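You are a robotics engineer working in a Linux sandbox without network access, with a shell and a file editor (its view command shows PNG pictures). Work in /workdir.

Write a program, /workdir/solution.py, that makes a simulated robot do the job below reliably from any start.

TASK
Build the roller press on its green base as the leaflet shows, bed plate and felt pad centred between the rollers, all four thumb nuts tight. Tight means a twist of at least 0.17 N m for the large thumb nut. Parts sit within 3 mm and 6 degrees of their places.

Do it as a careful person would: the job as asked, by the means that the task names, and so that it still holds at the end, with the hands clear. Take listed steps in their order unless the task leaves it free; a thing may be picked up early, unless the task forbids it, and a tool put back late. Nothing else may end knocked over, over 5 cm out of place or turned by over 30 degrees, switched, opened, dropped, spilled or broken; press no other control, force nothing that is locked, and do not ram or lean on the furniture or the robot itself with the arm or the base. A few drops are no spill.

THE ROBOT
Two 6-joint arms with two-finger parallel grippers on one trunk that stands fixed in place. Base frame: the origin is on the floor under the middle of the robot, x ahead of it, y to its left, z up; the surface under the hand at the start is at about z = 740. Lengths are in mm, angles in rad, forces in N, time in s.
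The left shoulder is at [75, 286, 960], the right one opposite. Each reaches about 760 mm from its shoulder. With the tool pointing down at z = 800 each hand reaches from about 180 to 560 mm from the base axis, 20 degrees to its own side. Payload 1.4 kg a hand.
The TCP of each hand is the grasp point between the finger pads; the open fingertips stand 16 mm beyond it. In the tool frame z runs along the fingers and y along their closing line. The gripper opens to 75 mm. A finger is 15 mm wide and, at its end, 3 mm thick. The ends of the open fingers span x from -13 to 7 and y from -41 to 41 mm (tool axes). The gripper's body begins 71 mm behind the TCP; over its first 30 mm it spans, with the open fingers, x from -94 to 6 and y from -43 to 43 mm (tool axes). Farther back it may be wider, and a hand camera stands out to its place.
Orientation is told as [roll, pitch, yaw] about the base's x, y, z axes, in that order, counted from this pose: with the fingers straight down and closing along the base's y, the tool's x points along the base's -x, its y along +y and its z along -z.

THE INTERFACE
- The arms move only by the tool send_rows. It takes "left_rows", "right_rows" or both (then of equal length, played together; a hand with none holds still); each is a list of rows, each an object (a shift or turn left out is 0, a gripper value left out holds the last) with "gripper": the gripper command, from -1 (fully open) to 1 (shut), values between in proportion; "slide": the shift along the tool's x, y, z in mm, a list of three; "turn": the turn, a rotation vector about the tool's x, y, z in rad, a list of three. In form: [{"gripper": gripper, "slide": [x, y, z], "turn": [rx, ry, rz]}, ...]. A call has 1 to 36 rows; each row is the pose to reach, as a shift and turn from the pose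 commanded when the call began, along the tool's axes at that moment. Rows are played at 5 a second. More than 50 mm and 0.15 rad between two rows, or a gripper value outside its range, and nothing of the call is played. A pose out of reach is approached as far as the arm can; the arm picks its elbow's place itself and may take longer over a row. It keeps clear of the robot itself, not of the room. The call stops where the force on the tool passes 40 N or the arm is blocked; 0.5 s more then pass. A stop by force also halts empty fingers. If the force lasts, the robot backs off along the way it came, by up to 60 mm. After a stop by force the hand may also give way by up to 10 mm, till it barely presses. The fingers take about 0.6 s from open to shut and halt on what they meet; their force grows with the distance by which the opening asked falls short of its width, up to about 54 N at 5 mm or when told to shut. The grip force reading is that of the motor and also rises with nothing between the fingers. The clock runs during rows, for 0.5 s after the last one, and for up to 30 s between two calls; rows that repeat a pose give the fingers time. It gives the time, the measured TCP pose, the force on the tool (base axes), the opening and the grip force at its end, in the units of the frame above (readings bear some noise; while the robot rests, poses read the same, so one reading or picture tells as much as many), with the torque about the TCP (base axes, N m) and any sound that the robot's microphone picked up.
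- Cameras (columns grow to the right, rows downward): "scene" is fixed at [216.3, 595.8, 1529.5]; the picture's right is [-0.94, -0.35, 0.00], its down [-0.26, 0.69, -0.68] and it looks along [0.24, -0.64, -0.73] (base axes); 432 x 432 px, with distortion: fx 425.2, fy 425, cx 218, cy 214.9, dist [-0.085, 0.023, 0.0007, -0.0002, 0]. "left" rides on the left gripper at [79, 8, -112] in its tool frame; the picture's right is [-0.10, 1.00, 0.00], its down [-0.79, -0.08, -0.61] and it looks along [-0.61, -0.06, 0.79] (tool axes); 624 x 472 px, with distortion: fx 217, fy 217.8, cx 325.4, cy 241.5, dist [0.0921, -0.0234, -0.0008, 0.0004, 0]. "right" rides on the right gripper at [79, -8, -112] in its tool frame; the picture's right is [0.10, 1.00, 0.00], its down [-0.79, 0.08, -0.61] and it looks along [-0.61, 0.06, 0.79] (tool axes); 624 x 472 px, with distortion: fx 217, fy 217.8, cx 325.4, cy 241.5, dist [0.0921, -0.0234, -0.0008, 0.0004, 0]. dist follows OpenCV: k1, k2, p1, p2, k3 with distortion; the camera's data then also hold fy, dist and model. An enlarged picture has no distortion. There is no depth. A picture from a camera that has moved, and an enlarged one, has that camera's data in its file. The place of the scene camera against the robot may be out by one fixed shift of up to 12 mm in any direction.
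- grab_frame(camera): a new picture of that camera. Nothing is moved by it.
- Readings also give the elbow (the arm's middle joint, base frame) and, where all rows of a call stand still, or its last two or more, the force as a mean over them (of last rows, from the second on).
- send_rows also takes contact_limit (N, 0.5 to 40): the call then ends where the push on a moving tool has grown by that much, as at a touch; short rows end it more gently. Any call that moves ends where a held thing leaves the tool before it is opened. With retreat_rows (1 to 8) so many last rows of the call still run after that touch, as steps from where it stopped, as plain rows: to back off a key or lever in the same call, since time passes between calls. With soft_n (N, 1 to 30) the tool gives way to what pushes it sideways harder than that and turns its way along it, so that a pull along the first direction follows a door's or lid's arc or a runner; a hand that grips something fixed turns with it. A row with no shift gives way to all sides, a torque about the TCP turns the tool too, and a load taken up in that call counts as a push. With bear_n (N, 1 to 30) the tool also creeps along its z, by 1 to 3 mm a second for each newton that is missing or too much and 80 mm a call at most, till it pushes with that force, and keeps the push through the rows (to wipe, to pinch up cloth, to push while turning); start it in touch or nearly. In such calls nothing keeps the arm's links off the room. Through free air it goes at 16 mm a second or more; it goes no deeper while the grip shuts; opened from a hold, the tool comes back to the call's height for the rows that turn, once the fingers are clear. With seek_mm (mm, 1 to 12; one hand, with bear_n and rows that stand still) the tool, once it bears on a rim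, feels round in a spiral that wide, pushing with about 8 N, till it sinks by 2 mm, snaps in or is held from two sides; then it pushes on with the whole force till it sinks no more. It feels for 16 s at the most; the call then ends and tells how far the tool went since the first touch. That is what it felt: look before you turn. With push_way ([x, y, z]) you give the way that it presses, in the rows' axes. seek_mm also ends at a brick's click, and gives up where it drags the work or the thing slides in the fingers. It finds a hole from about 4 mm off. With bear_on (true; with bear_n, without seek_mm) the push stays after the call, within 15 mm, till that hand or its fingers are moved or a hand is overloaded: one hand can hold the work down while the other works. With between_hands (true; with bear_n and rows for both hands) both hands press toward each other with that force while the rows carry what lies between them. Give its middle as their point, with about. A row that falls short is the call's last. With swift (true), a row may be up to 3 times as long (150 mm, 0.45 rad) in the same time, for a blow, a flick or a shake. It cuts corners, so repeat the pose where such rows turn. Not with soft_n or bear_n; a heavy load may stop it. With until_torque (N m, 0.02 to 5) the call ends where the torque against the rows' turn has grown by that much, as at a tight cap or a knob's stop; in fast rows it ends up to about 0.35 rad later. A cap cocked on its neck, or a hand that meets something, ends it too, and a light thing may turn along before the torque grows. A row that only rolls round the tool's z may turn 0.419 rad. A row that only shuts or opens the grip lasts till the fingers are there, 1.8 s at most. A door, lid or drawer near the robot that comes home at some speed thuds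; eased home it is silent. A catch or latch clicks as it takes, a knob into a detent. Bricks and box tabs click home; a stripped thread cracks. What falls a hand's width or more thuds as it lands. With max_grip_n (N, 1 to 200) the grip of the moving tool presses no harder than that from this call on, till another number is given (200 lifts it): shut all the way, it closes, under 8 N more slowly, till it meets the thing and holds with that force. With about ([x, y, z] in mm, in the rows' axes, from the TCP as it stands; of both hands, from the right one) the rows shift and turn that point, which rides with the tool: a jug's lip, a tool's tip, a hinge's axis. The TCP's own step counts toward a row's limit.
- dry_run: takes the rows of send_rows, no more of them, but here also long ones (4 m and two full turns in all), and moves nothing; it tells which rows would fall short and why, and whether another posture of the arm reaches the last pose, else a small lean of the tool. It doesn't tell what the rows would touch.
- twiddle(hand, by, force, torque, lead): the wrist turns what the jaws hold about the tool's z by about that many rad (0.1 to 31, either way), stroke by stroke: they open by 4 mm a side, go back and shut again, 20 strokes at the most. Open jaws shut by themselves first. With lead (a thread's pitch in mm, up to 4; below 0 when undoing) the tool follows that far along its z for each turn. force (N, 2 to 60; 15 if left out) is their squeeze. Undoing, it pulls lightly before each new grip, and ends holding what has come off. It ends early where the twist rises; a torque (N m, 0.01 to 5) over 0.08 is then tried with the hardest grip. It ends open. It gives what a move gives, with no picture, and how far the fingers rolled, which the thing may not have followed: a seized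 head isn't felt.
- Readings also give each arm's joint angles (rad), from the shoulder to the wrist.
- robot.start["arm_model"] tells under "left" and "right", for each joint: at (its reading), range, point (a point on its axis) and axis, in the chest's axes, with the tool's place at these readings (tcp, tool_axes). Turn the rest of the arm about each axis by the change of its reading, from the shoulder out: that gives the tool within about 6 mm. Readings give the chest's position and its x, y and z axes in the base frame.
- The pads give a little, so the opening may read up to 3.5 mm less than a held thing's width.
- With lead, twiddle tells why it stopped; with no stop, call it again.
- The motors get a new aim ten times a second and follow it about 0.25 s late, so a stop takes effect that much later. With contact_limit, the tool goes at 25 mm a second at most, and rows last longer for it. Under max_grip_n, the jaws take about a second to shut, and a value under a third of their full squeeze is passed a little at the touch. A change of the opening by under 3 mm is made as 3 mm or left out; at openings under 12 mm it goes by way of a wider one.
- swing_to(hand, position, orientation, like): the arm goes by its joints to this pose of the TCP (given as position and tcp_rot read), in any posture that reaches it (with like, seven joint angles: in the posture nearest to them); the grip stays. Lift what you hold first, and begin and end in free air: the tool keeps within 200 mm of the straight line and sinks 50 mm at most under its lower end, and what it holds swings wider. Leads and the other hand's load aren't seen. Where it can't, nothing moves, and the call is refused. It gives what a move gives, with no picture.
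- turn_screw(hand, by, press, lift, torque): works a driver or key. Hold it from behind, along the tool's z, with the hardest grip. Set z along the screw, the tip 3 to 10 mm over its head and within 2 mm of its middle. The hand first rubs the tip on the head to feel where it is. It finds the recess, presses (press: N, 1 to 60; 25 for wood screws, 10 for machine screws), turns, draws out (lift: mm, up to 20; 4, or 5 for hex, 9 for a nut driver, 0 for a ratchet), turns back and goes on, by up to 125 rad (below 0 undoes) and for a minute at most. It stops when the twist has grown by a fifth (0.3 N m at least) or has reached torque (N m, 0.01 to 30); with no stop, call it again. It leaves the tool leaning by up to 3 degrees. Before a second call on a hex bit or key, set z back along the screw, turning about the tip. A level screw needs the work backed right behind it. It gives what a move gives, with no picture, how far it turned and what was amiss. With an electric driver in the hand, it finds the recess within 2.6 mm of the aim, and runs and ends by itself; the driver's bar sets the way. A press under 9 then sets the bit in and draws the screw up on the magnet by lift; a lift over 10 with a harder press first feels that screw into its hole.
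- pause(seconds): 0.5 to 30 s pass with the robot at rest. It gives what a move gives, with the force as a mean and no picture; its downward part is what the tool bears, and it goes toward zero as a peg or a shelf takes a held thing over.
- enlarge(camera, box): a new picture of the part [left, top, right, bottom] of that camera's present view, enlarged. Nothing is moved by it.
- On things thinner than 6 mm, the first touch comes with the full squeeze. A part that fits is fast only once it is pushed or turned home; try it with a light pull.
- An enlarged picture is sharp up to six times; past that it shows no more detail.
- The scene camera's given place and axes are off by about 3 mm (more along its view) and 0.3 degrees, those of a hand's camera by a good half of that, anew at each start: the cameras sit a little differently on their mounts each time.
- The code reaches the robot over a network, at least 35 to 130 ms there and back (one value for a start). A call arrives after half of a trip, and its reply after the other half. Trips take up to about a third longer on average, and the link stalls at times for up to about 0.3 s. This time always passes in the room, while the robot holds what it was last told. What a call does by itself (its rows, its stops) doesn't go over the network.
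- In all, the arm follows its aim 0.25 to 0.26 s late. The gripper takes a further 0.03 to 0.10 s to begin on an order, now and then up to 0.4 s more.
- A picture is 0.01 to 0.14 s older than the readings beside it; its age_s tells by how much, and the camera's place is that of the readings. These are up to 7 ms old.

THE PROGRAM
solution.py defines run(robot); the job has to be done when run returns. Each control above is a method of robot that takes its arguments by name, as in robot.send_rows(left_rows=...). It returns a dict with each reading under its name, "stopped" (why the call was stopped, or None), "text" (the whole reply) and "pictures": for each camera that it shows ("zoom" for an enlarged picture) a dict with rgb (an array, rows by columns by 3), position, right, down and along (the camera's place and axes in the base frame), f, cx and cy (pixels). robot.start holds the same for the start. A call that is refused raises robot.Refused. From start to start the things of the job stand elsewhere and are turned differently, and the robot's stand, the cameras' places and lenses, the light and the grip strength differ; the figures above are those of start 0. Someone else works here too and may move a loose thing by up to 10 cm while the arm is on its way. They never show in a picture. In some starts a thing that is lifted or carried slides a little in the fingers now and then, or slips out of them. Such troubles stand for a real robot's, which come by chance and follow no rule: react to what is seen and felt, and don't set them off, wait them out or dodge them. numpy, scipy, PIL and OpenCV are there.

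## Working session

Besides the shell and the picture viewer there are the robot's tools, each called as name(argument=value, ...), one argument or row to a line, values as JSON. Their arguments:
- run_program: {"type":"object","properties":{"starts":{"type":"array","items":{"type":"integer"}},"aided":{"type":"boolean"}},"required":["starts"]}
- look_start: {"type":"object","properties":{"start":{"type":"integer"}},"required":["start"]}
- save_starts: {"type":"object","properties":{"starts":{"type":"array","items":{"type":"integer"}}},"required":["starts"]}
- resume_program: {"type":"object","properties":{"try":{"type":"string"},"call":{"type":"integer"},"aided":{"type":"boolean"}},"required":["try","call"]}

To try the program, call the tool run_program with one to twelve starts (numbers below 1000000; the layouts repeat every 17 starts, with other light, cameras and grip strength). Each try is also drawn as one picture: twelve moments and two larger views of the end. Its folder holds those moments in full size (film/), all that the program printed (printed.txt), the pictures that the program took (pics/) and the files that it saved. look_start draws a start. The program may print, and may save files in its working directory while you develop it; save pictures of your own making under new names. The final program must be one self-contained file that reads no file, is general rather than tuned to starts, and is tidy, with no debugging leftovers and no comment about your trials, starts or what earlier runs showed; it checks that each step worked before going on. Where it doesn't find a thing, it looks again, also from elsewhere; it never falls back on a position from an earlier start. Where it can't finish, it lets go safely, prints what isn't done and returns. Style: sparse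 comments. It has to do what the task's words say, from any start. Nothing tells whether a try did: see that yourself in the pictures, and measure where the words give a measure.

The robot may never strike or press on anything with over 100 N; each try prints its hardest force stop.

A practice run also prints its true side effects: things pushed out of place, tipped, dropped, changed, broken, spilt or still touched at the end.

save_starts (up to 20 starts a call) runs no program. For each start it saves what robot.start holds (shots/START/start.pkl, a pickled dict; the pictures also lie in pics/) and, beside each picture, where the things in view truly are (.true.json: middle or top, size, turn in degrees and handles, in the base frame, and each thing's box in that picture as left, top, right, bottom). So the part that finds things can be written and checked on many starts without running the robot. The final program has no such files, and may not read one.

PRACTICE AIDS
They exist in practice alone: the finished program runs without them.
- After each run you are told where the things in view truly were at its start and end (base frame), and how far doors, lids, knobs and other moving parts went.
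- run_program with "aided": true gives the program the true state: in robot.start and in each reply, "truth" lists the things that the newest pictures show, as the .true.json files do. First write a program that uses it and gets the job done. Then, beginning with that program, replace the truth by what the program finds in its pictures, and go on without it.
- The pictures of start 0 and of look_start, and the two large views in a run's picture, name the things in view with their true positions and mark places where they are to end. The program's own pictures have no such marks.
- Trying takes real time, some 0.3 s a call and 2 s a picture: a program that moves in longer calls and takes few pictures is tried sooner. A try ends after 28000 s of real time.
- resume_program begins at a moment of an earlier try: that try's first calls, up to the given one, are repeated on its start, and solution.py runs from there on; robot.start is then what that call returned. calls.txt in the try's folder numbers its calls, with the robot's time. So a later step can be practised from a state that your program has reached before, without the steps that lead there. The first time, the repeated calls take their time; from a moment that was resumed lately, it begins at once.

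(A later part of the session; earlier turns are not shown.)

```bash
cd /workdir && sed -n 340,670p src/h_builder.py
```

```text
                arm = self.look_at(carry(part.pose, kind.corners), 240) or arm
            B, view = self.sight_base(arm)
            place = self.measure(arm, part, view, B)
            if place is not None and norm((place - meant)[:3, 3]) < (25 if kind in SHEETS else 3):
                self.built[part] = seat
                return
        if place is None:
            self.bench.things.remove(part)
            self.lose(part)
        else:
            part.pose = self.base.pose @ place
        raise Trouble(f'the {kind.name} is not in its place')

    def centre(self):
        """Measures the plate and the felt from above and shifts them till both lie in the middle."""
        sheets = [t for t in self.built if t.kind in SHEETS]
        for attempt in range(6):
            arm = self.look_at(carry(self.base.pose, BED), 270)
            if arm is None:
                raise Trouble('no sight of the plate')
            B, view = self.sight_base(arm)
            for part in sheets[::-1]:
                place = self.measure(arm, part, view, B)
                if place is None:
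                    raise Trouble(f'the {part.kind.name} is not to be made out')
                part.pose = self.base.pose @ place
                note('  sheet', place[:3, 3], np.sin(heading(place)))
                check(self, arm, part, 'centre')
            astray = [t for t in sheets if norm((t.pose - self.base.pose)[:2, 3]) > 1.7 + 0.15 * attempt
                      or abs(np.sin(heading(t.pose) - heading(self.base.pose))) > 0.07]
            if not astray:
                return
            self.adjust(astray[0])
        raise Trouble('the plate and the felt are not centred')

    def adjust(self, part):
        """Shifts a sheet that lies on the press to the middle, by what was measured."""
        kind, top = part.kind, STUD_TOP + 15 - self.built[part][Z, 3]
        start = Stop(self.arms, self.bench, part, part.pose, np.linspace(0, top, 5))
        cost, moves = cheapest(start, [start], [], kind.risks)
        note(' adjust', cost, describe(moves))
        if not moves:
            raise Trouble(f'no way to shift the {kind.name}')
        arm, _, choice = moves[0][:3]
        opening, width = start.openings[choice], start.widths[choice]
        place, G = (inv(self.base.pose) @ T for T in (part.pose, start.tools[choice]))
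        seat = shift(0, 0, place[Z, 3]) @ turn(Z, PI * (place[X, X] < 0))
        if kind is FELT:
            G = raised(G, place[Z, 3] - kind.half[Z] - carry(G, hand_points(width))[:, Z].min())
        self.travel(arm, arm.solve(raised(self.base.pose @ G, top)), opening)
        B, tip = self.sight_base(arm)[0], np.array([0, 0, 12.])
        arm.glide(arm.solve(raised(B @ G, np.linspace(top, 0, 6))), step=16)
        for _ in range(4):
            arm.align(B @ G, tip, [1.5, 1, .6, .03, .03, .02], heading(B), 5)
            arm.grip(0, max_grip_n=kind.squeeze)
            note('   gripped', arm.width, *np.split(to_vector(inv(B @ G) @ arm.tool()), 2))
            if -3 < arm.width - width < 0.8:
                held = inv(G) @ place
                held[[X, Z], 3] = (inv(arm.tool()) @ B @ place)[[X, Z], 3]
                arm.load = kind.mass
                T = raised(B @ seat @ inv(held), 1.5)
                arm.line(T)
                arm.align(T, held[:3, 3], np.r_[SLOP[kind], 1, .02, .02, .02], heading(B))
                note('   moved', *np.split(to_vector(inv(B @ seat) @ arm.tool() @ held), 2))
                break
            G = raised(G, 1.7 * np.sign(arm.width - width))
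            arm.grip(opening)
        arm.load, part.pose = 0., self.base.pose @ seat
        arm.grip(opening)
        arm.glide(arm.solve(raised(arm.tool(), np.linspace(0, top, 6)[1:])), step=16)

    def convey(self, parts, goals):
        """Takes one of these parts the cheapest way to one of its goals. Gives the last move, which is still to be ended."""
        kind = parts[0].kind
        for relayed in (False, True):
            cost, moves, part = min((plan(self.arms, self.bench, t, goals(t), relayed) + (t,) for t in parts), key=lambda p: p[0])
            if cost < GOOD.get(kind, 6):
                break
        note(' plan', cost, part.pose[:3, 3], describe(moves))
        if not moves:
            self.fetch(parts[RNG.integers(len(parts))], goals)
            raise Trouble(f'the {kind.name} lay awkwardly')
        for arm, start, taking, stop, leaving in moves:
            part.pose = part.pose @ kind.twins[start.twins[taking]]
            self.pick(arm, part, *start.pinch(taking))
            if stop is moves[-1][3]:
                return arm, part, stop, leaving
            self.put(arm, part, stop, leaving)

    def fetch(self, part, goals):
        """Gets a part out of an awkward place, or a thing beside it out of the way."""
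        arm = self.look_at(carry(part.pose, part.kind.corners), 120 + 100 * (1 + (part.kind in PROPPED)))
        if arm and self.refit(arm, part) > 5:
            return
        gaps = {t: t.gap(part.kind, part.pose, 3) for t in self.loose() if t.kind not in PROPPED and t is not part}
        beside = sorted((t for t in gaps if gaps[t] < 70), key=gaps.get)
        bare = Bench([t for t in self.bench.things if t not in beside], self.bench.board, self.bench.half)
        things = [part] + [t for t in beside if gaps[t] < 30]
        for _, start, choice, _, _ in plan(self.arms, bare, part, goals(part), True)[1][:1] if beside else ():
            T = lifted(start.tools[choice], start.heights)
            things.insert(0, min(beside, key=lambda t: min(clearance(T, start.openings[choice], [t]).min(), gaps[t])))
        for thing in things:
            cost, arm, pinch = odd_grasp(self.arms, self.bench, thing)
            if cost < 14:
                note(' fetch', thing.kind.name, cost, arm.name, pinch[1:], pads(pinch[0]), np.degrees(np.arccos(-(thing.pose @ pinch[0])[Z, Z])))
                self.pick(arm, thing, *pinch)
                return self.lay_down(arm, [thing])
        self.drag(part)

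    def drag(self, part):
        """Presses on a part that can't be taken and draws it nearer."""
        arm, T, way = drag_way(self.arms, self.bench, part)
        if arm:
            note(' drag', arm.name, way, T[:3, 3], np.degrees(np.arccos(-T[Z, Z])), arm.solve(T))
            self.travel(arm, arm.solve(raised(T, 25)), 30)
            T = inv(part.pose) @ T
            self.refit(arm, part)
            T = part.pose @ T
            arm.grip(0)
            arm.line(raised(T, 5), step=12)
            arm.align(raised(T, 4), FINGER[0, 0] * AXES[Z], [1.5, 1.5, 2, .05, .05, .05], tries=5)
            arm.load = -0.2 - part.kind.mass
            arm.line(T, step=12)
            note('   pressed', (arm.tool() - T)[:3, 3], arm.get('wrist_force'))
            arm.line(shift(*way) @ T, T, step=10)
            note('   dragged', (arm.tool() - shift(*way) @ T)[:3, 3], arm.get('wrist_force'))
            arm.load = 0.
            arm.line(raised(arm.tool(), 30), step=20)
        self.take_off(part)
        part.pose = shift(*way) @ part.pose if arm else part.pose
        self.lose(part)

    def loose(self):
        return [t for t in self.bench.parts() if t is not self.base and t not in self.built]

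    def deliver(self, kind, seat):
        """Takes a loose part of this kind to a seat."""
        if self.bench.clutter or all(t.kind is not kind for t in self.loose()):
            self.survey()
        loose = [t for t in self.loose() if t.kind is kind]
        if not loose:
            raise Trouble(f'no {kind.name} is to be found')
        arm, part, stop, choice = self.convey(loose, lambda t: seat_stops(self.arms, self.bench, t, self.base.pose, seat))
        self.mount(arm, part, stop, choice, seat)
        self.verify(arm, part, seat)

    def tighten(self, nut):
        """Runs a nut down stroke by stroke and pulls it tight."""
        nut.pose = self.base.pose @ self.built[nut]
        arm, tools = strokes(self.arms, self.bench, nut)
        if arm is None:
            raise Trouble('no room to turn a nut')
        self.turned.setdefault(nut, 0.)
        if nut in self.tight:
            tools = tools[max(0, len(tools) // 2 - 4):][:9]
        at, own = len(tools) // 2, inv(self.base.pose) @ tools
        self.travel(arm, arm.solve(raised(tools[at], 35)), 40)
        tools = self.sight_base(arm)[0] @ own
        note(' strokes', arm.name, STROKE_STEP * (len(tools) - 1), round(np.degrees(np.arccos(-tools[0, Z, Z]))))
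        stopped, good, squeeze, trim, limit = nut in self.tight, 0, 40, 1., self.turned[nut] + 60
        arm.line(raised(tools[at], 5), step=12)
        while good < 2:
            if self.turned[nut] > limit:
                raise Trouble('a nut does not get tight')
            way = raised(tools, 5 * max(0, 1 - self.turned[nut] / 35))
            arm.glide(arm.solve(raised(way[max(at - 1, 0)::-1], trim)), step=110, swift=True, hold=1)
            # Fingertips that rub on the bar would feign a tight nut.
            low = (way[0] - arm.tool())[Z, 3]
            trim = np.clip(trim + 0.6 * low, -4, 9)
            if abs(low) > (1.5 if stopped else 3):
                arm.align(way[0], PADS, [3, 3, 1, .06, .06, .2], tries=4)
            arm.grip(0, max_grip_n=squeeze if stopped else 40)
            if abs(arm.width - 22.5) > 2.5:
                raise Trouble('the fingers missed a nut')
            if stopped:
                arm.glide(arm.solve(way[1:5]), step=25, hold=3)
                at, twist = 4, arm.get('torque')[Z]
                stopped, good, squeeze = twist > 0.2, (good + 1) * (twist > 0.3), 200 if twist < 0.34 else squeeze
                note('    pull', low, (arm.tool() - tools[at])[:3, 3], arm.get('torque'), good, squeeze)
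            else:
                arm.load = -0.25 * (self.turned[nut] < 3)
                stopped = arm.glide(arm.solve(way[1:]), step=90, swift=True, hold=1, until_torque=0.18)
                arm.load = 0.
                at = np.abs(to_vector(inv(tools) @ arm.tool())[:, 3:]).sum(1).argmin()
                note('    stroke', self.turned[nut] + STROKE_STEP * max(at, 2), low, (arm.tool() - tools[at])[:3, 3], arm.get('torque'))
            self.turned[nut] += STROKE_STEP * max(at, 2)
            arm.grip(40)
        arm.line(raised(arm.tool(), 40), step=16)
        check(self, arm, nut, 'tight')
        self.tight.add(nut)

    def draw_near(self):
        """Slides the base nearer with both hands, if it stands far off."""
        goal = site(self.arms, self.bench, self.base)
        note(' site', goal is not None and (goal - self.base.pose)[:2, 3])
        if goal is None:
            return
        reserved = sweeping(self.base, goal)
        for part in in_the_way(self.bench, self.base, goal):
            self.put(*self.convey([part], lambda t: resting_stops(self.arms, self.bench, t, t.kind.rests[:1], reserved)))
        B, grips = self.base.pose, {arm: wall_grip(arm, self.bench, self.base, goal) for arm in self.arms}
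        if any(G is None for G in grips.values()):
            return
        for arm, G in grips.items():
            (self.drive if arm.side < 0 else self.travel)(arm, arm.solve(raised(B @ G, 80)), 28)
            T = self.sight_base(arm)[0] @ G
            arm.glide(arm.solve(raised(T, np.array([60, 40, 22]))), step=20)
            arm.align(raised(T, 22), [0, 0, 12.], [1.5, 1.5, 3, .03, .03, .03], tries=3)
            arm.line(T, step=12)
            arm.grip(0, max_grip_n=200)
            if abs(arm.width - 9.6) > 3:
                raise Trouble('the fingers missed the wall of the base')
            grips[arm] = inv(B) @ arm.tool()

        def lead(poses, load):
            aims = {}
            for arm, G in grips.items():
                arm.load, q = load, arm.solve(poses @ G)
                aims[arm] = (q + arm.droop(q) + LAG * np.tanh((q[-1] - arm.q) / 0.005))[np.r_[:len(q), -1, -1]]
            perform(aims)
            return between(*(arm.tool() @ inv(G) for arm, G in grips.items()), 0.5)

        now = lead(raised(B, np.linspace(0, 5, 4)), 0.9)
        now = lead(raised(between(B, goal, np.linspace(0, 1, 22)), 5), 0.9)
        self.move_base(now)
        lead(raised(self.base.pose, np.zeros(2)), 0.)
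        perform({arm: [arm.ease()] * 3 for arm in grips}, 28, 1)
        for arm in grips:
            arm.line(raised(arm.tool(), 80), step=20)
        self.drive(arm, arm.parked())
        arm = self.look_at(carry(self.base.pose, BASE_CORNERS), 300)
        self.move_base(self.sight_base(arm)[0])
        note(' slid', (self.base.pose - B)[:2, 3])

    def free_hands(self):
        """Gets the hands clear and empty."""
        for arm in self.arms:
            if arm.held and not arm.pinch:
                self.lose(Thing(arm.held.kind, arm.tool() @ arm.held.pose))
                arm.held = None
            if not arm.held:
                arm.load = 0.
                arm.grip(max(arm.width + 6, 16))
            T = arm.tool()
            rise = BOARD + STUD_TOP + 50 - carry(T, hand_points(arm.width))[:, Z].min()
            if rise > 5:
                arm.glide(arm.solve(raised(T, np.linspace(0, rise, 8)[1:])), step=20)
            arm.unsure = True
        for arm in self.arms:
            if arm.held:
                self.lay_down(arm)

    def recover(self):
        """Frees the hands after a trouble, and finds what has gone astray."""
        self.free_hands()
        if self.base_lost:
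            self.find_base()
        if self.last_seen:
            places, self.last_seen = self.last_seen, []
            self.search(places, expected=True)

    def lay_down(self, arm, avoid=()):
        """Puts the held part on a free spot, on the side that is now lowest."""
        kind, now = arm.held.kind, arm.tool() @ arm.held.pose
        ups = (np.array(kind.rests)[:, None] @ kind.twins)[..., Z, :3].reshape(-1, 3)
        up = now[:3, :3] @ ups[(ups @ now[Z, :3]).argmax()]
        now = to_pose(np.r_[0, 0, 0, np.cross(up, AXES[Z]) * np.arccos(min(up[Z], 1)) / max(norm(up[:2]), 1e-9)]) @ now
        low = min((carry(now, kind.cloud[:, :3])[:, Z] - kind.cloud[:, 3]).min(),
                  carry(now @ inv(arm.held.pose), hand_points(arm.width + 12))[:, Z].min() - 1)
        T = free_place(arm, self.bench, frame(now[:3, :3], [0, 0, BOARD + now[Z, 3] - low + 0.5]), avoid)
        self.travel(arm, arm.solve(raised(T, HOVER)))
        self.set_down(arm, Thing(kind, now), T, min(arm.width + 12, 75))

    def persist(self, step, *arguments, tries=10):
        """Does a step, and again after a trouble."""
        for attempt in range(tries):
            note('STEP', step.__name__, getattr(arguments[0], 'name', '') if arguments else '', max(a.reply['clock'] for a in self.arms))
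            try:
                if attempt:
                    self.recover()
                return step(*arguments)
            except (Trouble, self.robot.Refused) as trouble:
                note(' TROUBLE', trouble)
                if attempt == tries - 1:
                    raise Trouble(trouble) from None

    def prepare(self):
        for arm in self.arms:
            arm.swing(arm.parked())
        self.bench.clutter = 90
        for step in (self.find_base, self.calibrate, self.survey):
            self.persist(step, tries=3)

    def build(self):
        if not self.built:
            try:
                self.persist(self.draw_near, tries=4)
            except Trouble:
                self.recover()
        flip = turn(Z, PI * (self.base.pose[X, Y] < 0))
        for kind, seat in STEPS[len(self.built):]:
            self.persist(self.deliver, kind, flip @ seat)
            if kind in (PLATE, FELT, PLAIN):
                self.persist(self.centre, tries=4)
            if kind is NUT:
                self.persist(self.tighten, list(self.built)[-1], tries=4)
        for nut in list(self.built)[-4:]:
            self.persist(self.tighten, nut, tries=4)
        self.persist(self.centre, tries=4)

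    def withdraw(self):
        self.free_hands()
        for arm in self.arms:
            self.drive(arm, arm.parked())

    def report(self, trouble):
        left = [kind.name for kind, _ in STEPS[len(self.built):]]
        print(f'Stopped: {trouble}. Not mounted: {", ".join(left) or "nothing"}. Nuts not tight: {4 - len(self.tight)}.')


def run(robot):
    builder = Builder(robot)
    try:
        builder.prepare()
        builder.build()
        print('The press is built.')
    except (Trouble, robot.Refused) as trouble:
        builder.report(trouble)
    for _ in range(3):
        with suppress(Trouble, robot.Refused):
            return builder.withdraw()
```

```bash
cd /workdir && cat src/d_models.py; cat tmp/ed.py; cat full.py
```

```text
# ---------------------------------------------------------------- the press and the hand

TABLE, BOARD = 740., 749.
PLATE_TOP, STUD_TOP = 14., 118.4
STUDS = [(x, y) for y in (42, -42) for x in (26, -26)]


def base_shape():
    shape = Shape().slab([-105, -58, 0], [105, 58, PLATE_TOP], 2.8)
    for x in (72, -72):
        shape.box([x - 4.8, -34.6, PLATE_TOP], [x + 4.8, 34.6, 54.25])
        for y in (29.3, -34.6):
            shape.box([x - 4.8, y, 54.25], [x + 4.8, y + 5.3, 60.15])
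    for x, y in STUDS:
        shape.rod(Z, [x, y, 0], PLATE_TOP, STUD_TOP - 1, 3.85, (True, False)).ring(Z, [x, y, STUD_TOP], 2.9)
    return shape


def block(length, width, height):
    half = np.array([length, width, height]) / 2
    return Shape().box(-half, half)


def bar_shape(height, notch, hole):
    top, floor = height / 2, height / 2 - notch
    half = [(36, -top), (36, top)] + [(7, top), (5.5, top - 1.5), (5.5, floor + 2.5), (3, floor)] * (notch > 0)
    side, shape = half + [(-x, z) for x, z in half[::-1]], Shape()
    for (x, z), (u, w) in zip(side, side[1:] + side[:1]):
        shape.lines += [(np.array(p, float), np.array(q, float)) for p, q in
                        (((x, 7, z), (u, 7, w)), ((x, -7, z), (u, -7, w)), ((x, -7, z), (x, 7, z)))]
    shape.boxes = [(np.array([a, -7., -top]), np.array([b, 7., c])) for a, b, c in
                   ((-36, 36, floor), (-36, -7, top), (7, 36, top), (-36, -5.5, top - 1.5), (5.5, 36, top - 1.5))
                   [:5 if notch else 1]]
    for x, z in itertools.product((26, -26), (top, -top)):
        shape.ring(Z, [x, 0, z], hole)
    return shape


def sleeve_shape(radius, height, hole):
    top = height / 2
    return Shape().rod(Z, [0, 0, 0], -top, top, radius).ring(Z, [0, 0, top], hole).ring(Z, [0, 0, -top], hole)


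def roller_shape(*steps):
    shape = Shape().rod(X, [0, 0, 0], -32.8, 32.8, 15)
    for a, b, r in steps:
        shape.rod(X, [0, 0, 0], a, b, r, (r > 15, True)).rod(X, [0, 0, 0], -b, -a, r, (True, r > 15))
    return shape


# Cuts through a finger: z, x from and to, inner and outer face beyond half the opening.
FINGER = np.array([(15.5, -7, 6.3, 0, 2.8), (-12, -31, 6.6, 1.8, 7.5), (-38, -55, 7, 3.4, 18), (-55, -94, 7, 4.5, 24.5),
                   (-66, -94, 7, 4.5, 24.5)])
BODY = (Shape().box([-94, -43, -92], [7, 43, -65]).rod(Z, [-44, 0, 0], -275, -92, 34)
        .box([-20, -15, -130], [80, 15, -118]).box([70, -22, -138], [101, 22, -105]))
BODY_CORNERS = np.array([c for lo, hi in BODY.boxes for c in itertools.product(*zip(lo, hi))])


def hand_shape(width):
    shape = Shape().box([-94, -43, -92], [6, 43, -65]).rod(Z, [-44, 0, 0], -170, -92, 29)
    for side in (1, -1):
        for pair in zip(FINGER, FINGER[1:]):
            shape.hull([(x, side * (width / 2 + y), z) for z, a, b, c, d in pair for x in (a, b) for y in (c, d)])
    return shape


FINGER_POINTS = np.array([(x, side * y, z) for z, a, b, c, d in np.vstack([np.linspace(*FINGER[:2], 5), FINGER[2:4]])
                          for x in (a, b) for y in (c + 1e-3, d) for side in (1, -1)])


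PAD = np.array([(x, 0, z) for z in range(14, -2, -2) for x in np.arange(5, 0.87 * z - 20, -2)])
PADS = np.array([-2., 0, 10])


def hand_points(width):
    return np.vstack([FINGER_POINTS + np.sign(FINGER_POINTS) * [0, width / 2, 0], BODY_CORNERS])


def hand_gap(P, width):
    """The distance from points in the tool's frame to the hand."""
    x, y, z = P[..., X], np.abs(P[..., Y]) - width / 2, P[..., Z]
    back, front, inner, outer = (np.interp(-z, -FINGER[:, 0], c) for c in FINGER[:, 1:].T)
    g = np.stack([np.maximum(0.74 * (back - x), x - front), np.maximum(inner - y, 0.95 * (y - outer)),
                  np.maximum(z - FINGER[0, 0], FINGER[-1, 0] - z)], -1)
    return np.minimum(norm(np.maximum(g, 0), axis=-1) + np.minimum(g.max(-1), 0), BODY.distance(P))


HAND_CORNERS = np.array([(x, y, z) for y in (-45, 45) for x, z in ((0, 16), (-94, -60), (100, -100), (-80, -170))])


# The least and most redness, yellowness and brightness of the materials.
GREEN, WOOD = [(-2, -1, -4), (-.33, 0, 0)], [(-.07, -.11, -2), (.1, .11, 1)]
DARK, STEEL = [(-.26, -.5, -5), (-.06, -.2, -.45)], [(-.22, -.4, -3), (-.05, -.17, 1)]
GOLD, CRIMSON, CREAM = [(-.2, .15, -4), (.4, 3, 1)], [(.22, -.4, -4), (2, .3, 1)], [(-.16, -.24, -3), (0, -.04, 1)]


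def likeness(tints, colour):
    return np.clip(np.minimum(tints - colour[0], colour[1] - tints) / [.05, .06, .2] + 0.5, 0, 1).min(-1)


class Kind:
    """A sort of part. rests: how it may lie; faces: where the fingers may take it."""

    def __init__(self, name, colour, shape, mass=0., twins=(np.eye(4),), rests=(np.eye(4),), faces=(), squeeze=200):
        self.name, self.colour, self.shape, self.mass, self.squeeze = name, np.array(colour), shape, mass, squeeze
        self.cloud, self.twins, self.detail = shape.cloud(), np.array(twins), 2.2
        self.radius = (norm(self.cloud[:, :3], axis=1) + self.cloud[:, 3]).max()
        lo, hi = (self.cloud[:, :3] - self.cloud[:, 3:]).min(0), (self.cloud[:, :3] + self.cloud[:, 3:]).max(0)
        self.corners, self.half = np.array(list(itertools.product(*zip(lo, hi)))), (hi - lo) / 2
        P = np.random.default_rng(0).uniform(lo, hi, (2000, 3))
        self.core = P[shape.distance(P) < -1.2][:40]
        self.rests = [shift(0, 0, np.abs(R[Z, :3]) @ self.half) @ R for R in rests]
        self.faces = [(closing, np.array(half, float), *rest) for closing, half, *rest in faces]
        if faces:
            self.grasps, self.widths, self.risks = (np.concatenate(c) for c in zip(*(self.pinches(*f) for f in self.faces if len(f[3]))))

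    def insecurity(self, G, half):
        """How poorly the pads hold a face, for a row of tool poses, and the number of their points on it."""
        P = carry(G, PAD)
        on = (np.abs(P) <= half).all(-1)
        count = np.maximum(on.sum(1), 1e-3)
        middle = (P * on[..., None]).sum(1) / count[:, None]
        spread = (norm(P - middle[:, None], axis=2) * on).sum(1) / count + 1e-3
        return 12 / count + (0.1 + 0.5 * self.mass) * norm(middle, axis=1) / spread, count

    def pinches(self, closing, half, spots, depths, risk):
        """Tool poses round a face, with their widths and risks. closing turns the tool's y onto the face's normal."""
        G, width = [], 2 * np.abs(closing[:3, Y]) @ half
        for R, spot, depth in itertools.product(closing @ turn(Y, np.radians(np.arange(0, 360, 10))), spots, depths):
            way = np.where(np.abs(R[:3, Z]) < 1e-6, 1e-9, R[:3, Z])
            entry = ((half + np.sign(way) * spot) / np.abs(way)).min()
            G.append(shift(*(spot + way * (depth - entry - FINGER[0, 0]))) @ R)
        risks, count = self.insecurity(np.array(G), half)
        C = carry(inv(G), self.cloud[:, :3])
        good = (count >= min(10, 3 * half.min())) & (BODY.distance(C).min(1) > 8) & ((hand_gap(C, width + 2) - self.cloud[:, 3]).min(1) > 0)
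        return np.array(G)[good], np.full(good.sum(), width), risk + risks[good]


def along(axis, *places):
    return np.outer(places, AXES[axis])


def bar(name, colour, height, notch, hole, mass):
    half = (36, 7, height / 2)
    twins = [R @ S for R in HALF_TURN for S in (np.eye(4), turn(X, PI))[:1 if notch else 2]]
    faces = [(np.eye(4), half, along(X, -28, -18, -9, 0, 9, 18, 28), (7, 10, 14), 0),
             (turn(Z, PI / 2), half, along(Z, 0), (7, 10, 14), 3)]
    faces += [(turn(X, s * PI / 2), half, along(X, -22, 22), (8, 12), 0) for s in (1, -1)[:2 if notch else 1]]
    rests = [np.eye(4), turn(X, PI / 2), turn(Y, PI / 2)] + [turn(X, PI)] * (notch > 0)
    return Kind(name, colour, bar_shape(height, notch, hole), mass, twins, rests, faces)


def round_twins(axis, count):
    return [R @ S for R in turn(axis, np.arange(count) * 2 * PI / count) for S in (np.eye(4), turn(Y, PI))]


def sleeve(name, colour, radius, height, hole, mass):
    faces = [(np.eye(4), (3, radius, height / 2), along(Z, 0, height / 2 - 6), (8, 12), 0),
             (turn(X, PI / 2), (0.8 * radius, 0.8 * radius, height / 2), along(Z, 0), (), 0)]
    return Kind(name, colour, sleeve_shape(radius, height, hole), mass, round_twins(Z, 24), [np.eye(4), turn(Y, PI / 2)], faces)


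def roller(name, mass, *steps):
    faces = [(np.eye(4), (33, 15, 2.5), along(X, *range(-28, 29, 7)), (8, 11), 0)]
    return Kind(name, STEEL, roller_shape(*steps), mass, round_twins(X, 36), faces=faces)


def sheet(name, colour, size, mass, squeeze):
    spots = along(X, *np.arange(-56, 57, 7))
    return Kind(name, colour, block(*size), mass, HALF_TURN, squeeze=squeeze,
                faces=[(np.eye(4), np.array(size) / 2, spots, size[Z] + np.array([-4, -0.7, 1, 4]), 0)])


HALF_TURN = [np.eye(4), turn(Z, PI)]
BASE = Kind('green press base', GREEN, base_shape(), 2.3, HALF_TURN)
BLACK = bar('black saddle', DARK, 32, 11, 4.35, 0.06)
BRASS = bar('brass saddle', GOLD, 20, 12.5, 4.35, 0.1)
RED = bar('red bar', CRIMSON, 10, 0, 4.6, 0.03)
SPACER = sleeve('white spacer', CREAM, 7.5, 24, 4.5, 0.01)
NUT = sleeve('large thumb nut', GOLD, 11.6, 14, 4.25, 0.04)
NUT.shape = Shape().rod(Z, [0, 0, 0], -4, 7, 11.6).ring(Z, [0, 0, 7], 4.25)
NUT.detail, NUT.twins = 1.6, NUT.twins[::2]
DRIVE = roller('drive roller', 0.4, (33, 52, 5), (52, 64, 21.6))
PLAIN = roller('plain steel roller', 0.35, (33, 49, 5))
PLATE = sheet('press bed plate', STEEL, (190, 56, 8), 0.3, 200)
FELT = sheet('hard felt pad', CREAM, (120, 54, 4), 0.01, 8)
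KINDS = [BASE, BLACK, BRASS, RED, SPACER, NUT, DRIVE, PLAIN, PLATE, FELT]
BARS, SHEETS = [BLACK, BRASS, RED], [PLATE, FELT]
PROPPED = {kind: Kind('stand', WOOD, block(*size)) for kind, size in
           ((DRIVE, (46, 46, 18)), (PLAIN, (46, 46, 18)), (PLATE, (170, 56, 8)), (FELT, (110, 54, 8)))}
THREAD = 7.

# The leaflet's steps: each part and its place on the base.
STEPS = ([(BLACK, shift(0, y, 30)) for y in (42, -42)] + [(DRIVE, shift(0, 0, 40) @ turn(Z, PI / 2))]
         + [(PLATE, shift(0, 0, 59)), (FELT, shift(0, 0, 65))] + [(SPACER, shift(x, y, 58)) for x, y in STUDS]
         + [(BRASS, shift(0, y, 80)) for y in (42, -42)] + [(PLAIN, shift(0, 0, 82.5) @ turn(Z, PI / 2))]
         + [(RED, shift(0, y, 95)) for y in (42, -42)] + [(NUT, shift(x, y, 107)) for x, y in STUDS])


class Thing:
    def __init__(self, kind, pose, flat=True):
        self.kind, self.pose, self.flat = kind, pose, flat

    def gap(self, kind, T, skip=1):
        """How far a part stays from this thing, for a row of its poses."""
        P = carry(inv(self.pose) @ T, kind.cloud[::skip, :3])
        return (self.kind.shape.distance(P) - kind.cloud[::skip, 3]).min(-1)


class Bench:
    """What stands on the table. board: its outline as middle, heading and half sizes."""

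    def __init__(self, things, board, half):
        self.things, self.board, self.half, self.clutter = things, board, half, 0

    def parts(self):
        """All things but the stands."""
        return [t for t in self.things if t.kind in KINDS]

    def add(self, part):
        """Lists a part that was found; it stands in for the stand that it lies on."""
        self.things = [t for t in self.things if t.kind is not PROPPED.get(part.kind) or norm((t.pose - part.pose)[:2, 3]) > 20]
        self.things.append(part)

    def inward(self, P):
        return (self.half - np.abs(carry(inv(self.board), P)[..., :2])).min(-1)

    def ground(self, P):
        return np.where(self.inward(P) > -2, BOARD, TABLE) + self.clutter

    def sunk(self, kind, T):
        """How deep a part would lie in the ground."""
        P = carry(T, kind.cloud[:, :3])
        return (np.where(self.inward(P) > 3, BOARD, TABLE) + kind.cloud[:, 3] - P[..., Z]).max(-1)

    def headroom(self, T, width):
        """How far the hand stays above the ground; the fingertips may come nearer than the rest."""
        points = hand_points(width)
        H = carry(T, points)
        return (H[..., Z] - self.ground(H) + np.clip(0.2 * points[:, Z] + 3, 0, 6)).min(-1)

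    def clearance(self, T, width, skip=()):
        return np.minimum(self.headroom(T, width), clearance(T, width, [t for t in self.things if t not in skip]))


def clearance(T, width, things, enough=30.):
    """How far the hand stays from the things, for a row of tool poses."""
    H, back, gap = carry(T, hand_points(width)), inv(T), np.full(len(T), float(enough))
    if things:
        apart = hand_gap(carry(back, [t.pose[:3, 3] for t in things]), width) - [t.kind.radius for t in things]
    for k, thing in enumerate(things):
        near, cloud = np.flatnonzero(apart[:, k] < gap), thing.kind.cloud
        if len(near):
            P = carry(back[near] @ thing.pose, cloud[:, :3])
            i, j = np.nonzero(np.maximum(P[..., Z] - 16, np.abs(P[..., Y]) - 62) - cloud[:, 3] < enough)
            np.minimum.at(gap, near[i], hand_gap(P[i, j], width) - cloud[j, 3])
            P = carry(inv(thing.pose), H[near])
            i, j = np.nonzero(((P > thing.kind.corners[0] - enough) & (P < thing.kind.corners[-1] + enough)).all(-1))
            np.minimum.at(gap, near[i], thing.kind.shape.distance(P[i, j]))
    return gap


def sub(p,old,new,n=1):
    s=open(p).read(); assert s.count(old)>=1,(p,old); open(p,'w').write(s.replace(old,new,n))
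def between(p,a,b):
    s=open(p).read(); i=s.index(a); return s[i:s.index(b,i)]
a,c,d,e,f,g,h=('/workdir/src/'+n+'.py' for n in 'a_geometry c_vision d_models e_arm f_planner g_finding h_builder'.split())
import sys; sys.path.insert(0,'/workdir')
from devl import *
@guarded
def run(robot):
    robot=Counter(robot); b=Builder(robot)
    try:
        b.prepare(); report(robot,b); save('p',robot,b)
        b.build(); log('DONE',b.arms[0].reply['clock'])
    except Trouble as t: log('GAVE UP',t)
    b.withdraw(); final(robot,b)
```

```bash
cd /workdir && ls -lt *.py | head -20; cat t15.py; echo -----; cat t16.py; echo ----; cat devl.py
```

```text
-rw-r--r-- 1 agent agent   1217 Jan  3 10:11 t23.py
-rw-r--r-- 1 agent agent    801 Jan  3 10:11 nuts.py
-rw-r--r-- 1 agent agent   1451 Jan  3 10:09 t22.py
-rw-r--r-- 1 agent agent    239 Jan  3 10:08 t21.py
-rw-r--r-- 1 agent agent    874 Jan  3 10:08 t20.py
-rw-r--r-- 1 agent agent   2346 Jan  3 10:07 t19.py
-rw-r--r-- 1 agent agent    937 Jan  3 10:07 t18.py
-rw-r--r-- 1 agent agent    220 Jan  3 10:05 t17.py
-rw-r--r-- 1 agent agent   1603 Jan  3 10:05 t16.py
-rw-r--r-- 1 agent agent    744 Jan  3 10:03 t15.py
-rw-r--r-- 1 agent agent    995 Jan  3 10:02 t14.py
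-rw-r--r-- 1 agent agent    429 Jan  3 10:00 t13.py
-rw-r--r-- 1 agent agent   1644 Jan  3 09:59 t12.py
-rw-r--r-- 1 agent agent    325 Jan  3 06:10 solution.py
-rw-r--r-- 1 agent agent    486 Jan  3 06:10 t11.py
-rw-r--r-- 1 agent agent 119797 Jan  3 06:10 press.py
-rw-r--r-- 1 agent agent   1658 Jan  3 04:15 t10.py
-rw-r--r-- 1 agent agent    970 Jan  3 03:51 x1.py
-rw-r--r-- 1 agent agent    352 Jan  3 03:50 t9.py
-rw-r--r-- 1 agent agent    814 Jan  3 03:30 t8.py
from devl import *
from t12 import replay
D={}
for s in (0,2,12,14,16,15,4,7,8,9,11):
    b,sights=replay(s,verbose=False)
    import json,glob
    t=[t for f in glob.glob(f'shots/{s}/pics/*.true.json') for t in (lambda j:j if isinstance(j,list) else j.get('things',j))(json.load(open(f))) if 'base' in t['name']][0]
    D[s]=dict(truth=t,base=b.base.pose,arms=[(a.name,a.foot,a.mount,a.faults) for a in b.arms],sights=[(x[0].name,)+x[1:] for x in sights])
    print(s,t['centre'],t['yaw'],(b.base.pose[:2,3]-t['centre'][:2]).round(1),round((np.degrees(heading(b.base.pose))-t['yaw']+90)%180-90,1),*[(a.faults[0]*1e3).round().astype(int) for a in b.arms],*[a.faults[4,:3].round(1) for a in b.arms])
pickle.dump(D,open('tmp/calib044.pkl','wb'))
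-----
from devl import *
from scipy.optimize import least_squares
D=pickle.load(open('tmp/calib044.pkl','rb'))
def motor(q,t,cap,p=2):
    T=chain(q)[6]; f=np.ones(len(q))
    for _ in range(5):
        d=joints(shift(*(f[:,None]*t).T)@T)-q
        f=np.minimum(1,f*cap/np.maximum(norm(d,p,axis=1),1e-9))
    return joints(shift(*(f[:,None]*t).T)@T),f
F0=np.vstack([FAULTS,np.zeros(6)]); SD=np.vstack([FAULT_DOUBT,[30,30,30,1,1,1]])
def tool(foot,f,q,way,mode,cap,p):
    if mode: q,fr=motor(q,f[5,:3],cap,p); pre=np.eye(4)
    else: pre=shift(*f[5,:3])
    return foot@pre@to_pose(f[4])@chain(q+f[0]+f[1]*own_weight(q)+f[2]*way)[6]
def fit(s,k,mode,cap=9,p=2,extra=()):
    d=D[s]; name,foot,mount,_=d['arms'][k]; t=d['truth']; B=tpose(t)@shift(0,0,-59)
    if B[:2,0]@d['base'][:2,0]<0: B=B@turn(Z,PI)
    q,way,seen,W=(np.array(c) for c in zip(*[x[1:] for x in d['sights'] if x[0]==name]))
    sd=SD.copy(); sd[4,:3]=[.5,.5,.5]
    def r(z):
        f=F0+sd*z[1:].reshape(6,6)
        e=to_vector(inv(tool(foot,f,q,way,mode,cap,p)@to_pose(f[3])@mount@seen)@B@turn(Z,z[0]*.004))
        return np.r_[z,(W@e[...,None]).ravel()]
    o=least_squares(r,np.zeros(37),method='lm',max_nfev=400)
    return F0+sd*o.x[1:].reshape(6,6),2*o.cost,norm(o.fun[37:].reshape(-1,6),axis=1),q
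if __name__=='__main__':
  for s in D:
    for k in (0,1):
        f0,c0,m0,q=fit(s,k,0); f,c,m,q=fit(s,k,1)
        print(s,k,round(c0),round(c),(f[0]*1e3).round(),f[5,:3].round(1),(f[4,3:]*1e3).round(),m.max().round(1),norm(motor(q,f[5,:3],9)[0]-q,axis=1)[m.argmax()].round(2),norm(motor(q,f[5,:3],9)[0]-q,axis=1).max().round(2))
----
import sys,time,pickle,io,os
sys.path.insert(0,'/workdir')
from press import *
import press
np.set_printoptions(precision=3,suppress=True,linewidth=200)
def log(*a):
    with open('log.txt','a') as f: print(*a,file=f)
class Counter:
    def __init__(s,r,n=0): s.r=r; s.n=n; s.start=r.start; s.Refused=r.Refused; s.truth=r.start.get('truth'); s.last=r.start
    def __getattr__(s,k):
        f=getattr(s.r,k)
        def g(**kw):
            s.n+=1; o=f(**kw); s.last=o
            if o.get('truth'): s.truth=o['truth']
            return o
        return g
KN={k.name:k for k in KINDS}
def save(name,robot,obj):
    class P(pickle.Pickler):
        def persistent_id(s,o):
            if isinstance(o,Counter): return 'robot'
            if isinstance(o,Kind) and KN.get(o.name) is o: return o.name
            if isinstance(o,Kind) and o.name=='stand': return 'stand:'+[k.name for k in PROPPED if PROPPED[k] is o][0]
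    with open(name+'.ck','wb') as f: P(f).dump((robot.n,obj))
    log('CHECKPOINT',name,'call',robot.n)
def load(path,robot):
    class U(pickle.Unpickler):
        def persistent_load(s,p): return robot if p=='robot' else PROPPED[KN[p[6:]]] if p[:6]=='stand:' else KN[p]
    n,obj=U(open(path,'rb')).load()
    for a in getattr(obj,'arms',()):
        for k,v in dict(lag=LAG,bias=BIAS,before=a.q).items():
            if not hasattr(a,k): setattr(a,k,v)
    for k,v in dict(turned={},tight=set(),base_lost=False).items():
        if hasattr(obj,'arms') and not hasattr(obj,k): setattr(obj,k,v)
    if robot is not None:
        robot.n=n; d=os.path.dirname(path); k=int(d.split('start')[-1])
        robot.start=dict(pickle.load(open(f'/workdir/shots/{k%17}/start.pkl','rb')),truth=None)
    return obj
def draw(v,items,others=(),scale=1.5):
    im=cv2.resize(v.rgb[...,::-1],None,fx=scale,fy=scale,interpolation=cv2.INTER_CUBIC)
    for sh,T in items:
        P,uv,n,L=v.edges(sh,T,others,4)
        if len(P)==0: continue
        d,w=v.match(uv,n,1.5)
        for (x,y),dd,ww in zip((uv+.5)*scale-.5,d,w): cv2.circle(im,(int(x*16),int(y*16)),12,(0,255,0) if abs(dd)<1 and ww>.2 else (255,0,255),-1,cv2.LINE_AA,4)
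    return im
def pack(v): return dict(rgb=v.rgb,f=v.f,cx=v.centre[0],cy=v.centre[1],pose=v.pose,blockers=v.blockers)
def unpack(d): return View(d,d['pose'],d['blockers'])
def tpose(t): return shift(*t['centre'])@turn(Z,np.radians(t['yaw']))
def down(p,yaw=0,pitch=0,roll=0): return shift(*p)@turn(Z,yaw)@turn(Y,-pitch)@turn(X,roll)@DOWN
def park(a): return a.solve(down([270,440*a.side,1010],0.5*a.side,0.3))
def safe(a,q,zmin=905):
    path=np.linspace(a.aim,q,12); ok=carry(a.tool(path),HAND_CORNERS)[...,Z].min(1)
    if ok.min()>min(zmin,ok[0]-1,ok[-1]-1): return [q]
    m=(a.aim+q)/2; m[1]-=.25; return [m,q]
def over(a,q,things): return a.route(q,things)
def calib(robot,n=8):
    arms=[Arm(robot,h) for h in ('left','right')]
    t=[t for t in robot.start['truth'] if 'base' in t['name']][0]; B=tpose(t)@shift(0,0,-59)
    for a in arms: a.swing(park(a))
    sights=[]; views=[]
    for a in arms:
        for k,q in enumerate(calibration_poses(a,B,n)):
            a.glide(safe(a,q),hold=3); wide=k<2
            v=a.look(carry(B,BASE_CORNERS),margin=40 if wide else 12); t0=time.process_time()
            c=sweep(v,BASE.shape,B,(0.22 if k==0 else 0.15 if k<3 else 0.07)*v.f,.2 if wide else .04,keep=6 if wide else 3)
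            f=max((Fit([v],BASE.shape,U) for U in c),key=lambda f:f.score)
            views.append((pack(v),f.pose,a.name,a.q,a.way,a.log[-1]))
            if f.score>.62: sights.append(sight(a,v,f)); B,r=calibrate(arms,B,sights)
        a.glide(safe(a,park(a)))
    log('res',r.round(1)); log(B[:3,3],heading(B))
    return arms,B,sights,views
def viewposes(a,P,things,dist=(170,240),slant=(0,.9),n=4000,seed=1,elbow=.9):
    rng=np.random.default_rng(seed)
    spot=turn(Y,rng.uniform(-.3,.3,n))@turn(X,rng.uniform(.2,.6,n))
    eye=turn(Z,rng.uniform(-PI,PI,n))@turn(Y,rng.uniform(*slant,n))@shift(0,0,rng.uniform(*dist,n))@turn(X,PI)@turn(Z,rng.uniform(-PI,PI,n))
    T=shift(*P)@eye@inv(spot)@inv(a.mount); q,c=a.solve(T),carry(T,HAND_CORNERS)
    ok=np.flatnonzero(a.allows(q,.12)&(T[:,2,2]<-.4)&(q[:,2]>elbow))
    ok=ok[clearance(T[ok],75,things)>25]
    return q[ok],unit(eye[ok,:3,3])
def truthmap(robot,B):
    t=[t for t in robot.start['truth'] if 'base' in t['name']][0]; return B@inv(tpose(t)@shift(0,0,-59))
def truththings(truth,M): return [Thing(KN[t['name']],M@tpose(t)@shift(0,0,-59*('base' in t['name']))@turn(X,PI/2*(t['tilt']>60))) for t in truth if t['name'] in KN]
def cube(P,r): return np.array(P)+r*np.array(list(itertools.product((1,-1),repeat=3)))

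def err(a,T): return to_vector(a.tool())[:3]-T[:3,3], np.degrees(to_vector(inv(T)@a.tool())[3:])
def tr(robot,name):
    robot.grab_frame(camera='scene'); return [(t['centre'],t['yaw'],t['tilt']) for t in robot.truth if name in t['name']]
def fix(arms):
    for a in arms:
        for k,v in dict(load=0.,load_at=np.zeros(3),unsure=False,held=None).items():
            if not hasattr(a,k): setattr(a,k,v)
_n=[0]
def _show(view,kind,fit,others,tag):
    os.makedirs('dbg',exist_ok=True); _n[0]+=1; im=draw(view,[(kind.shape,fit.pose)],others,1)
    cv2.putText(im,'%d %s %s %.2f'%(_n[0],tag,kind.name,fit.score),(3,16),0,.6,(0,255,255),1); cv2.imwrite('dbg/%03d.jpg'%_n[0],im)
    pickle.dump((pack(view),kind.name,fit.pose,others,tag),open('dbg/%03d.pkl'%_n[0],'wb'))
def _check(b,arm,part,tag):
    r=b.robot
    if not r.truth or tag=='turned' and np.random.rand()<.75: return
    r.grab_frame(camera=arm.name)
    B=[t for t in r.truth if 'base' in t['name']]
    if not B: return
    B=tpose(B[0])@shift(0,0,-59)
    for t in r.truth:
        p=carry(inv(B),t['centre'])
        if t['name']==part.kind.name and norm(p[:2]/[100,70])<1: log('     TRUTH',tag,p.round(1),t['yaw']-round(np.degrees(heading(B))),t['tilt'])
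press.show=_show; press.check=_check
def desc(moves):
    o=[]
    for arm,s0,i0,s1,i1 in moves:
        f=lambda s,i:'%.0f°/%.2f'%(np.degrees(np.arccos(-s.tools[i][2,2])),arm.solve(s.tools[i])[2])
        o.append('%s w%.0f %s>%s%s'%(arm.name[0],s0.widths[i0],f(s0,i0),f(s1,i1),' d%d'%s1.drop if s1.drop else ''))
    return '; '.join(o)
def retruth(robot,b,part):
    for a in b.arms:
        if a.held: a.held,a.load=None,0.
    if part not in b.bench.things: b.bench.things.append(part)
    for a in b.arms: b.park(a)
    robot.grab_frame(camera='scene'); t=[t for t in robot.truth if 'base' in t['name']][0]; M=b.base.pose@inv(tpose(t)@shift(0,0,-59))
    c=[x for x in truththings(robot.truth,M) if x.kind is part.kind]
    if 'roller' in part.kind.name: c[0].pose=c[0].pose@turn(Z,PI/2)
    part.pose=min(c,key=lambda x:norm(x.pose[:3,3]-part.pose[:3,3])).pose; log('RETRUTH',part.pose[:3,3])
def steps(robot,b,first,last):
    for k in range(first,last):
      for attempt in range(3):
        kind,seat=STEPS[k]; log('STEP',k,kind.name,max(a.reply['clock'] for a in b.arms)); 
        loose=[t for t in b.bench.things if t.kind is kind and norm(carry(inv(b.base.pose),t.pose[:3,3])[:2]/[100,60])>1]
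        c,m,part=min((plan(b.arms,b.bench,p,seat_stops(b.arms,b.bench,p,b.base.pose,seat))+(p,) for p in loose[:2]),key=lambda x:x[0]); log('%.1f'%c,desc(m))
        try:
            for arm,s0,i0,s1,i1 in m:
                b.pick(arm,part,s0,i0)
                (b.put if s1.drop is None else b.mount)(arm,part,s1,i1)
            break
        except Trouble as e:
            log('TROUBLE',e)
            if 'free way' in str(e): save('fail',robot,b); raise
            retruth(robot,b,part)
      save('s%d'%(k+1),robot,b)

def report(robot,b):
    T=robot.start.get('truth')
    if not T: return
    M=truthmap(robot,b.base.pose)
    if M[0,0]<0: M=truthmap(robot,b.base.pose@turn(Z,PI))
    for t in b.bench.things[1:]:
        c=[x for x in T if x['name']==t.kind.name and norm(carry(M,x['centre'])-t.pose[:3,3])<30]
        log(' FOUND',t.kind.name,t.pose[:3,3].round(),round(np.degrees(np.arccos(t.pose[2,2]))),t.flat,'%.2f'%t.rating,*[((t.pose[:3,3]-carry(M,x['centre'])).round(),x['tilt']) for x in c[:1]])
def guarded(f):
    import traceback
    def run(robot):
        try: f(robot)
        except Exception: log(traceback.format_exc()[-900:])
        import resource; log('USED',round(time.process_time()),'s',resource.getrusage(0).ru_maxrss//1024,'MB')
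    return run
_persist=Builder.persist
def persist(self,step,*a,**k):
    try: _persist(self,step,*a,**k)
    except Exception: save('fail',self.robot,self); raise
    save('s%d%s'%(len(self.built),{'tighten':'t','centre':'c','draw_near':'d','deliver':''}.get(step.__name__,step.__name__)),self.robot,self)
def final(robot,b):
    T={}
    for cam in ('scene','left','right'):
        robot.grab_frame(camera=cam)
        for t in robot.truth or []: T[t['name'],tuple(t['centre'])]=t
    B=[t for t in T.values() if 'base' in t['name']]
    if not B: return
    B=tpose(B[0])@shift(0,0,-59); worst=[]
    for t in T.values():
        if t['name'] in KN and 'base' not in t['name']:
            p=carry(inv(B),t['centre']); d=min((p-carry(F@s,[0,0,0.]) for k,s in STEPS if k.name==t['name'] for F in HALF_TURN),key=norm)
            worst.append((round(norm(d),1),t['name'][:9],d.round(1).tolist(),t['tilt']))
    log('FINAL',len(worst),sorted(worst)[::-1][:3])
Builder.persist=persist
def topview(b,name='tmp/m.png',extra=()):
    im=np.full((640,1100,3),255,np.uint8); f=lambda p:(int(560-p[1]),int(800-p[0]))
    c=carry(b.bench.board,np.c_[np.array([(1,1),(1,-1),(-1,-1),(-1,1)])*b.bench.half,np.zeros(4)])
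    cv2.polylines(im,[np.array([f(p) for p in c])],True,(100,160,200),2)
    for t in list(b.bench.things)+list(extra):
        P=carry(t.pose,t.kind.cloud[:,:3])
        for p,r in zip(P,t.kind.cloud[:,3]): cv2.circle(im,f(p),int(r),(0,0,0) if t.kind.name!='stand' else (0,160,0),-1)
        cv2.putText(im,t.kind.name[:6],f(t.pose[:3,3]),0,.4,(0,0,255),1)
    cv2.imwrite(name,im)
```

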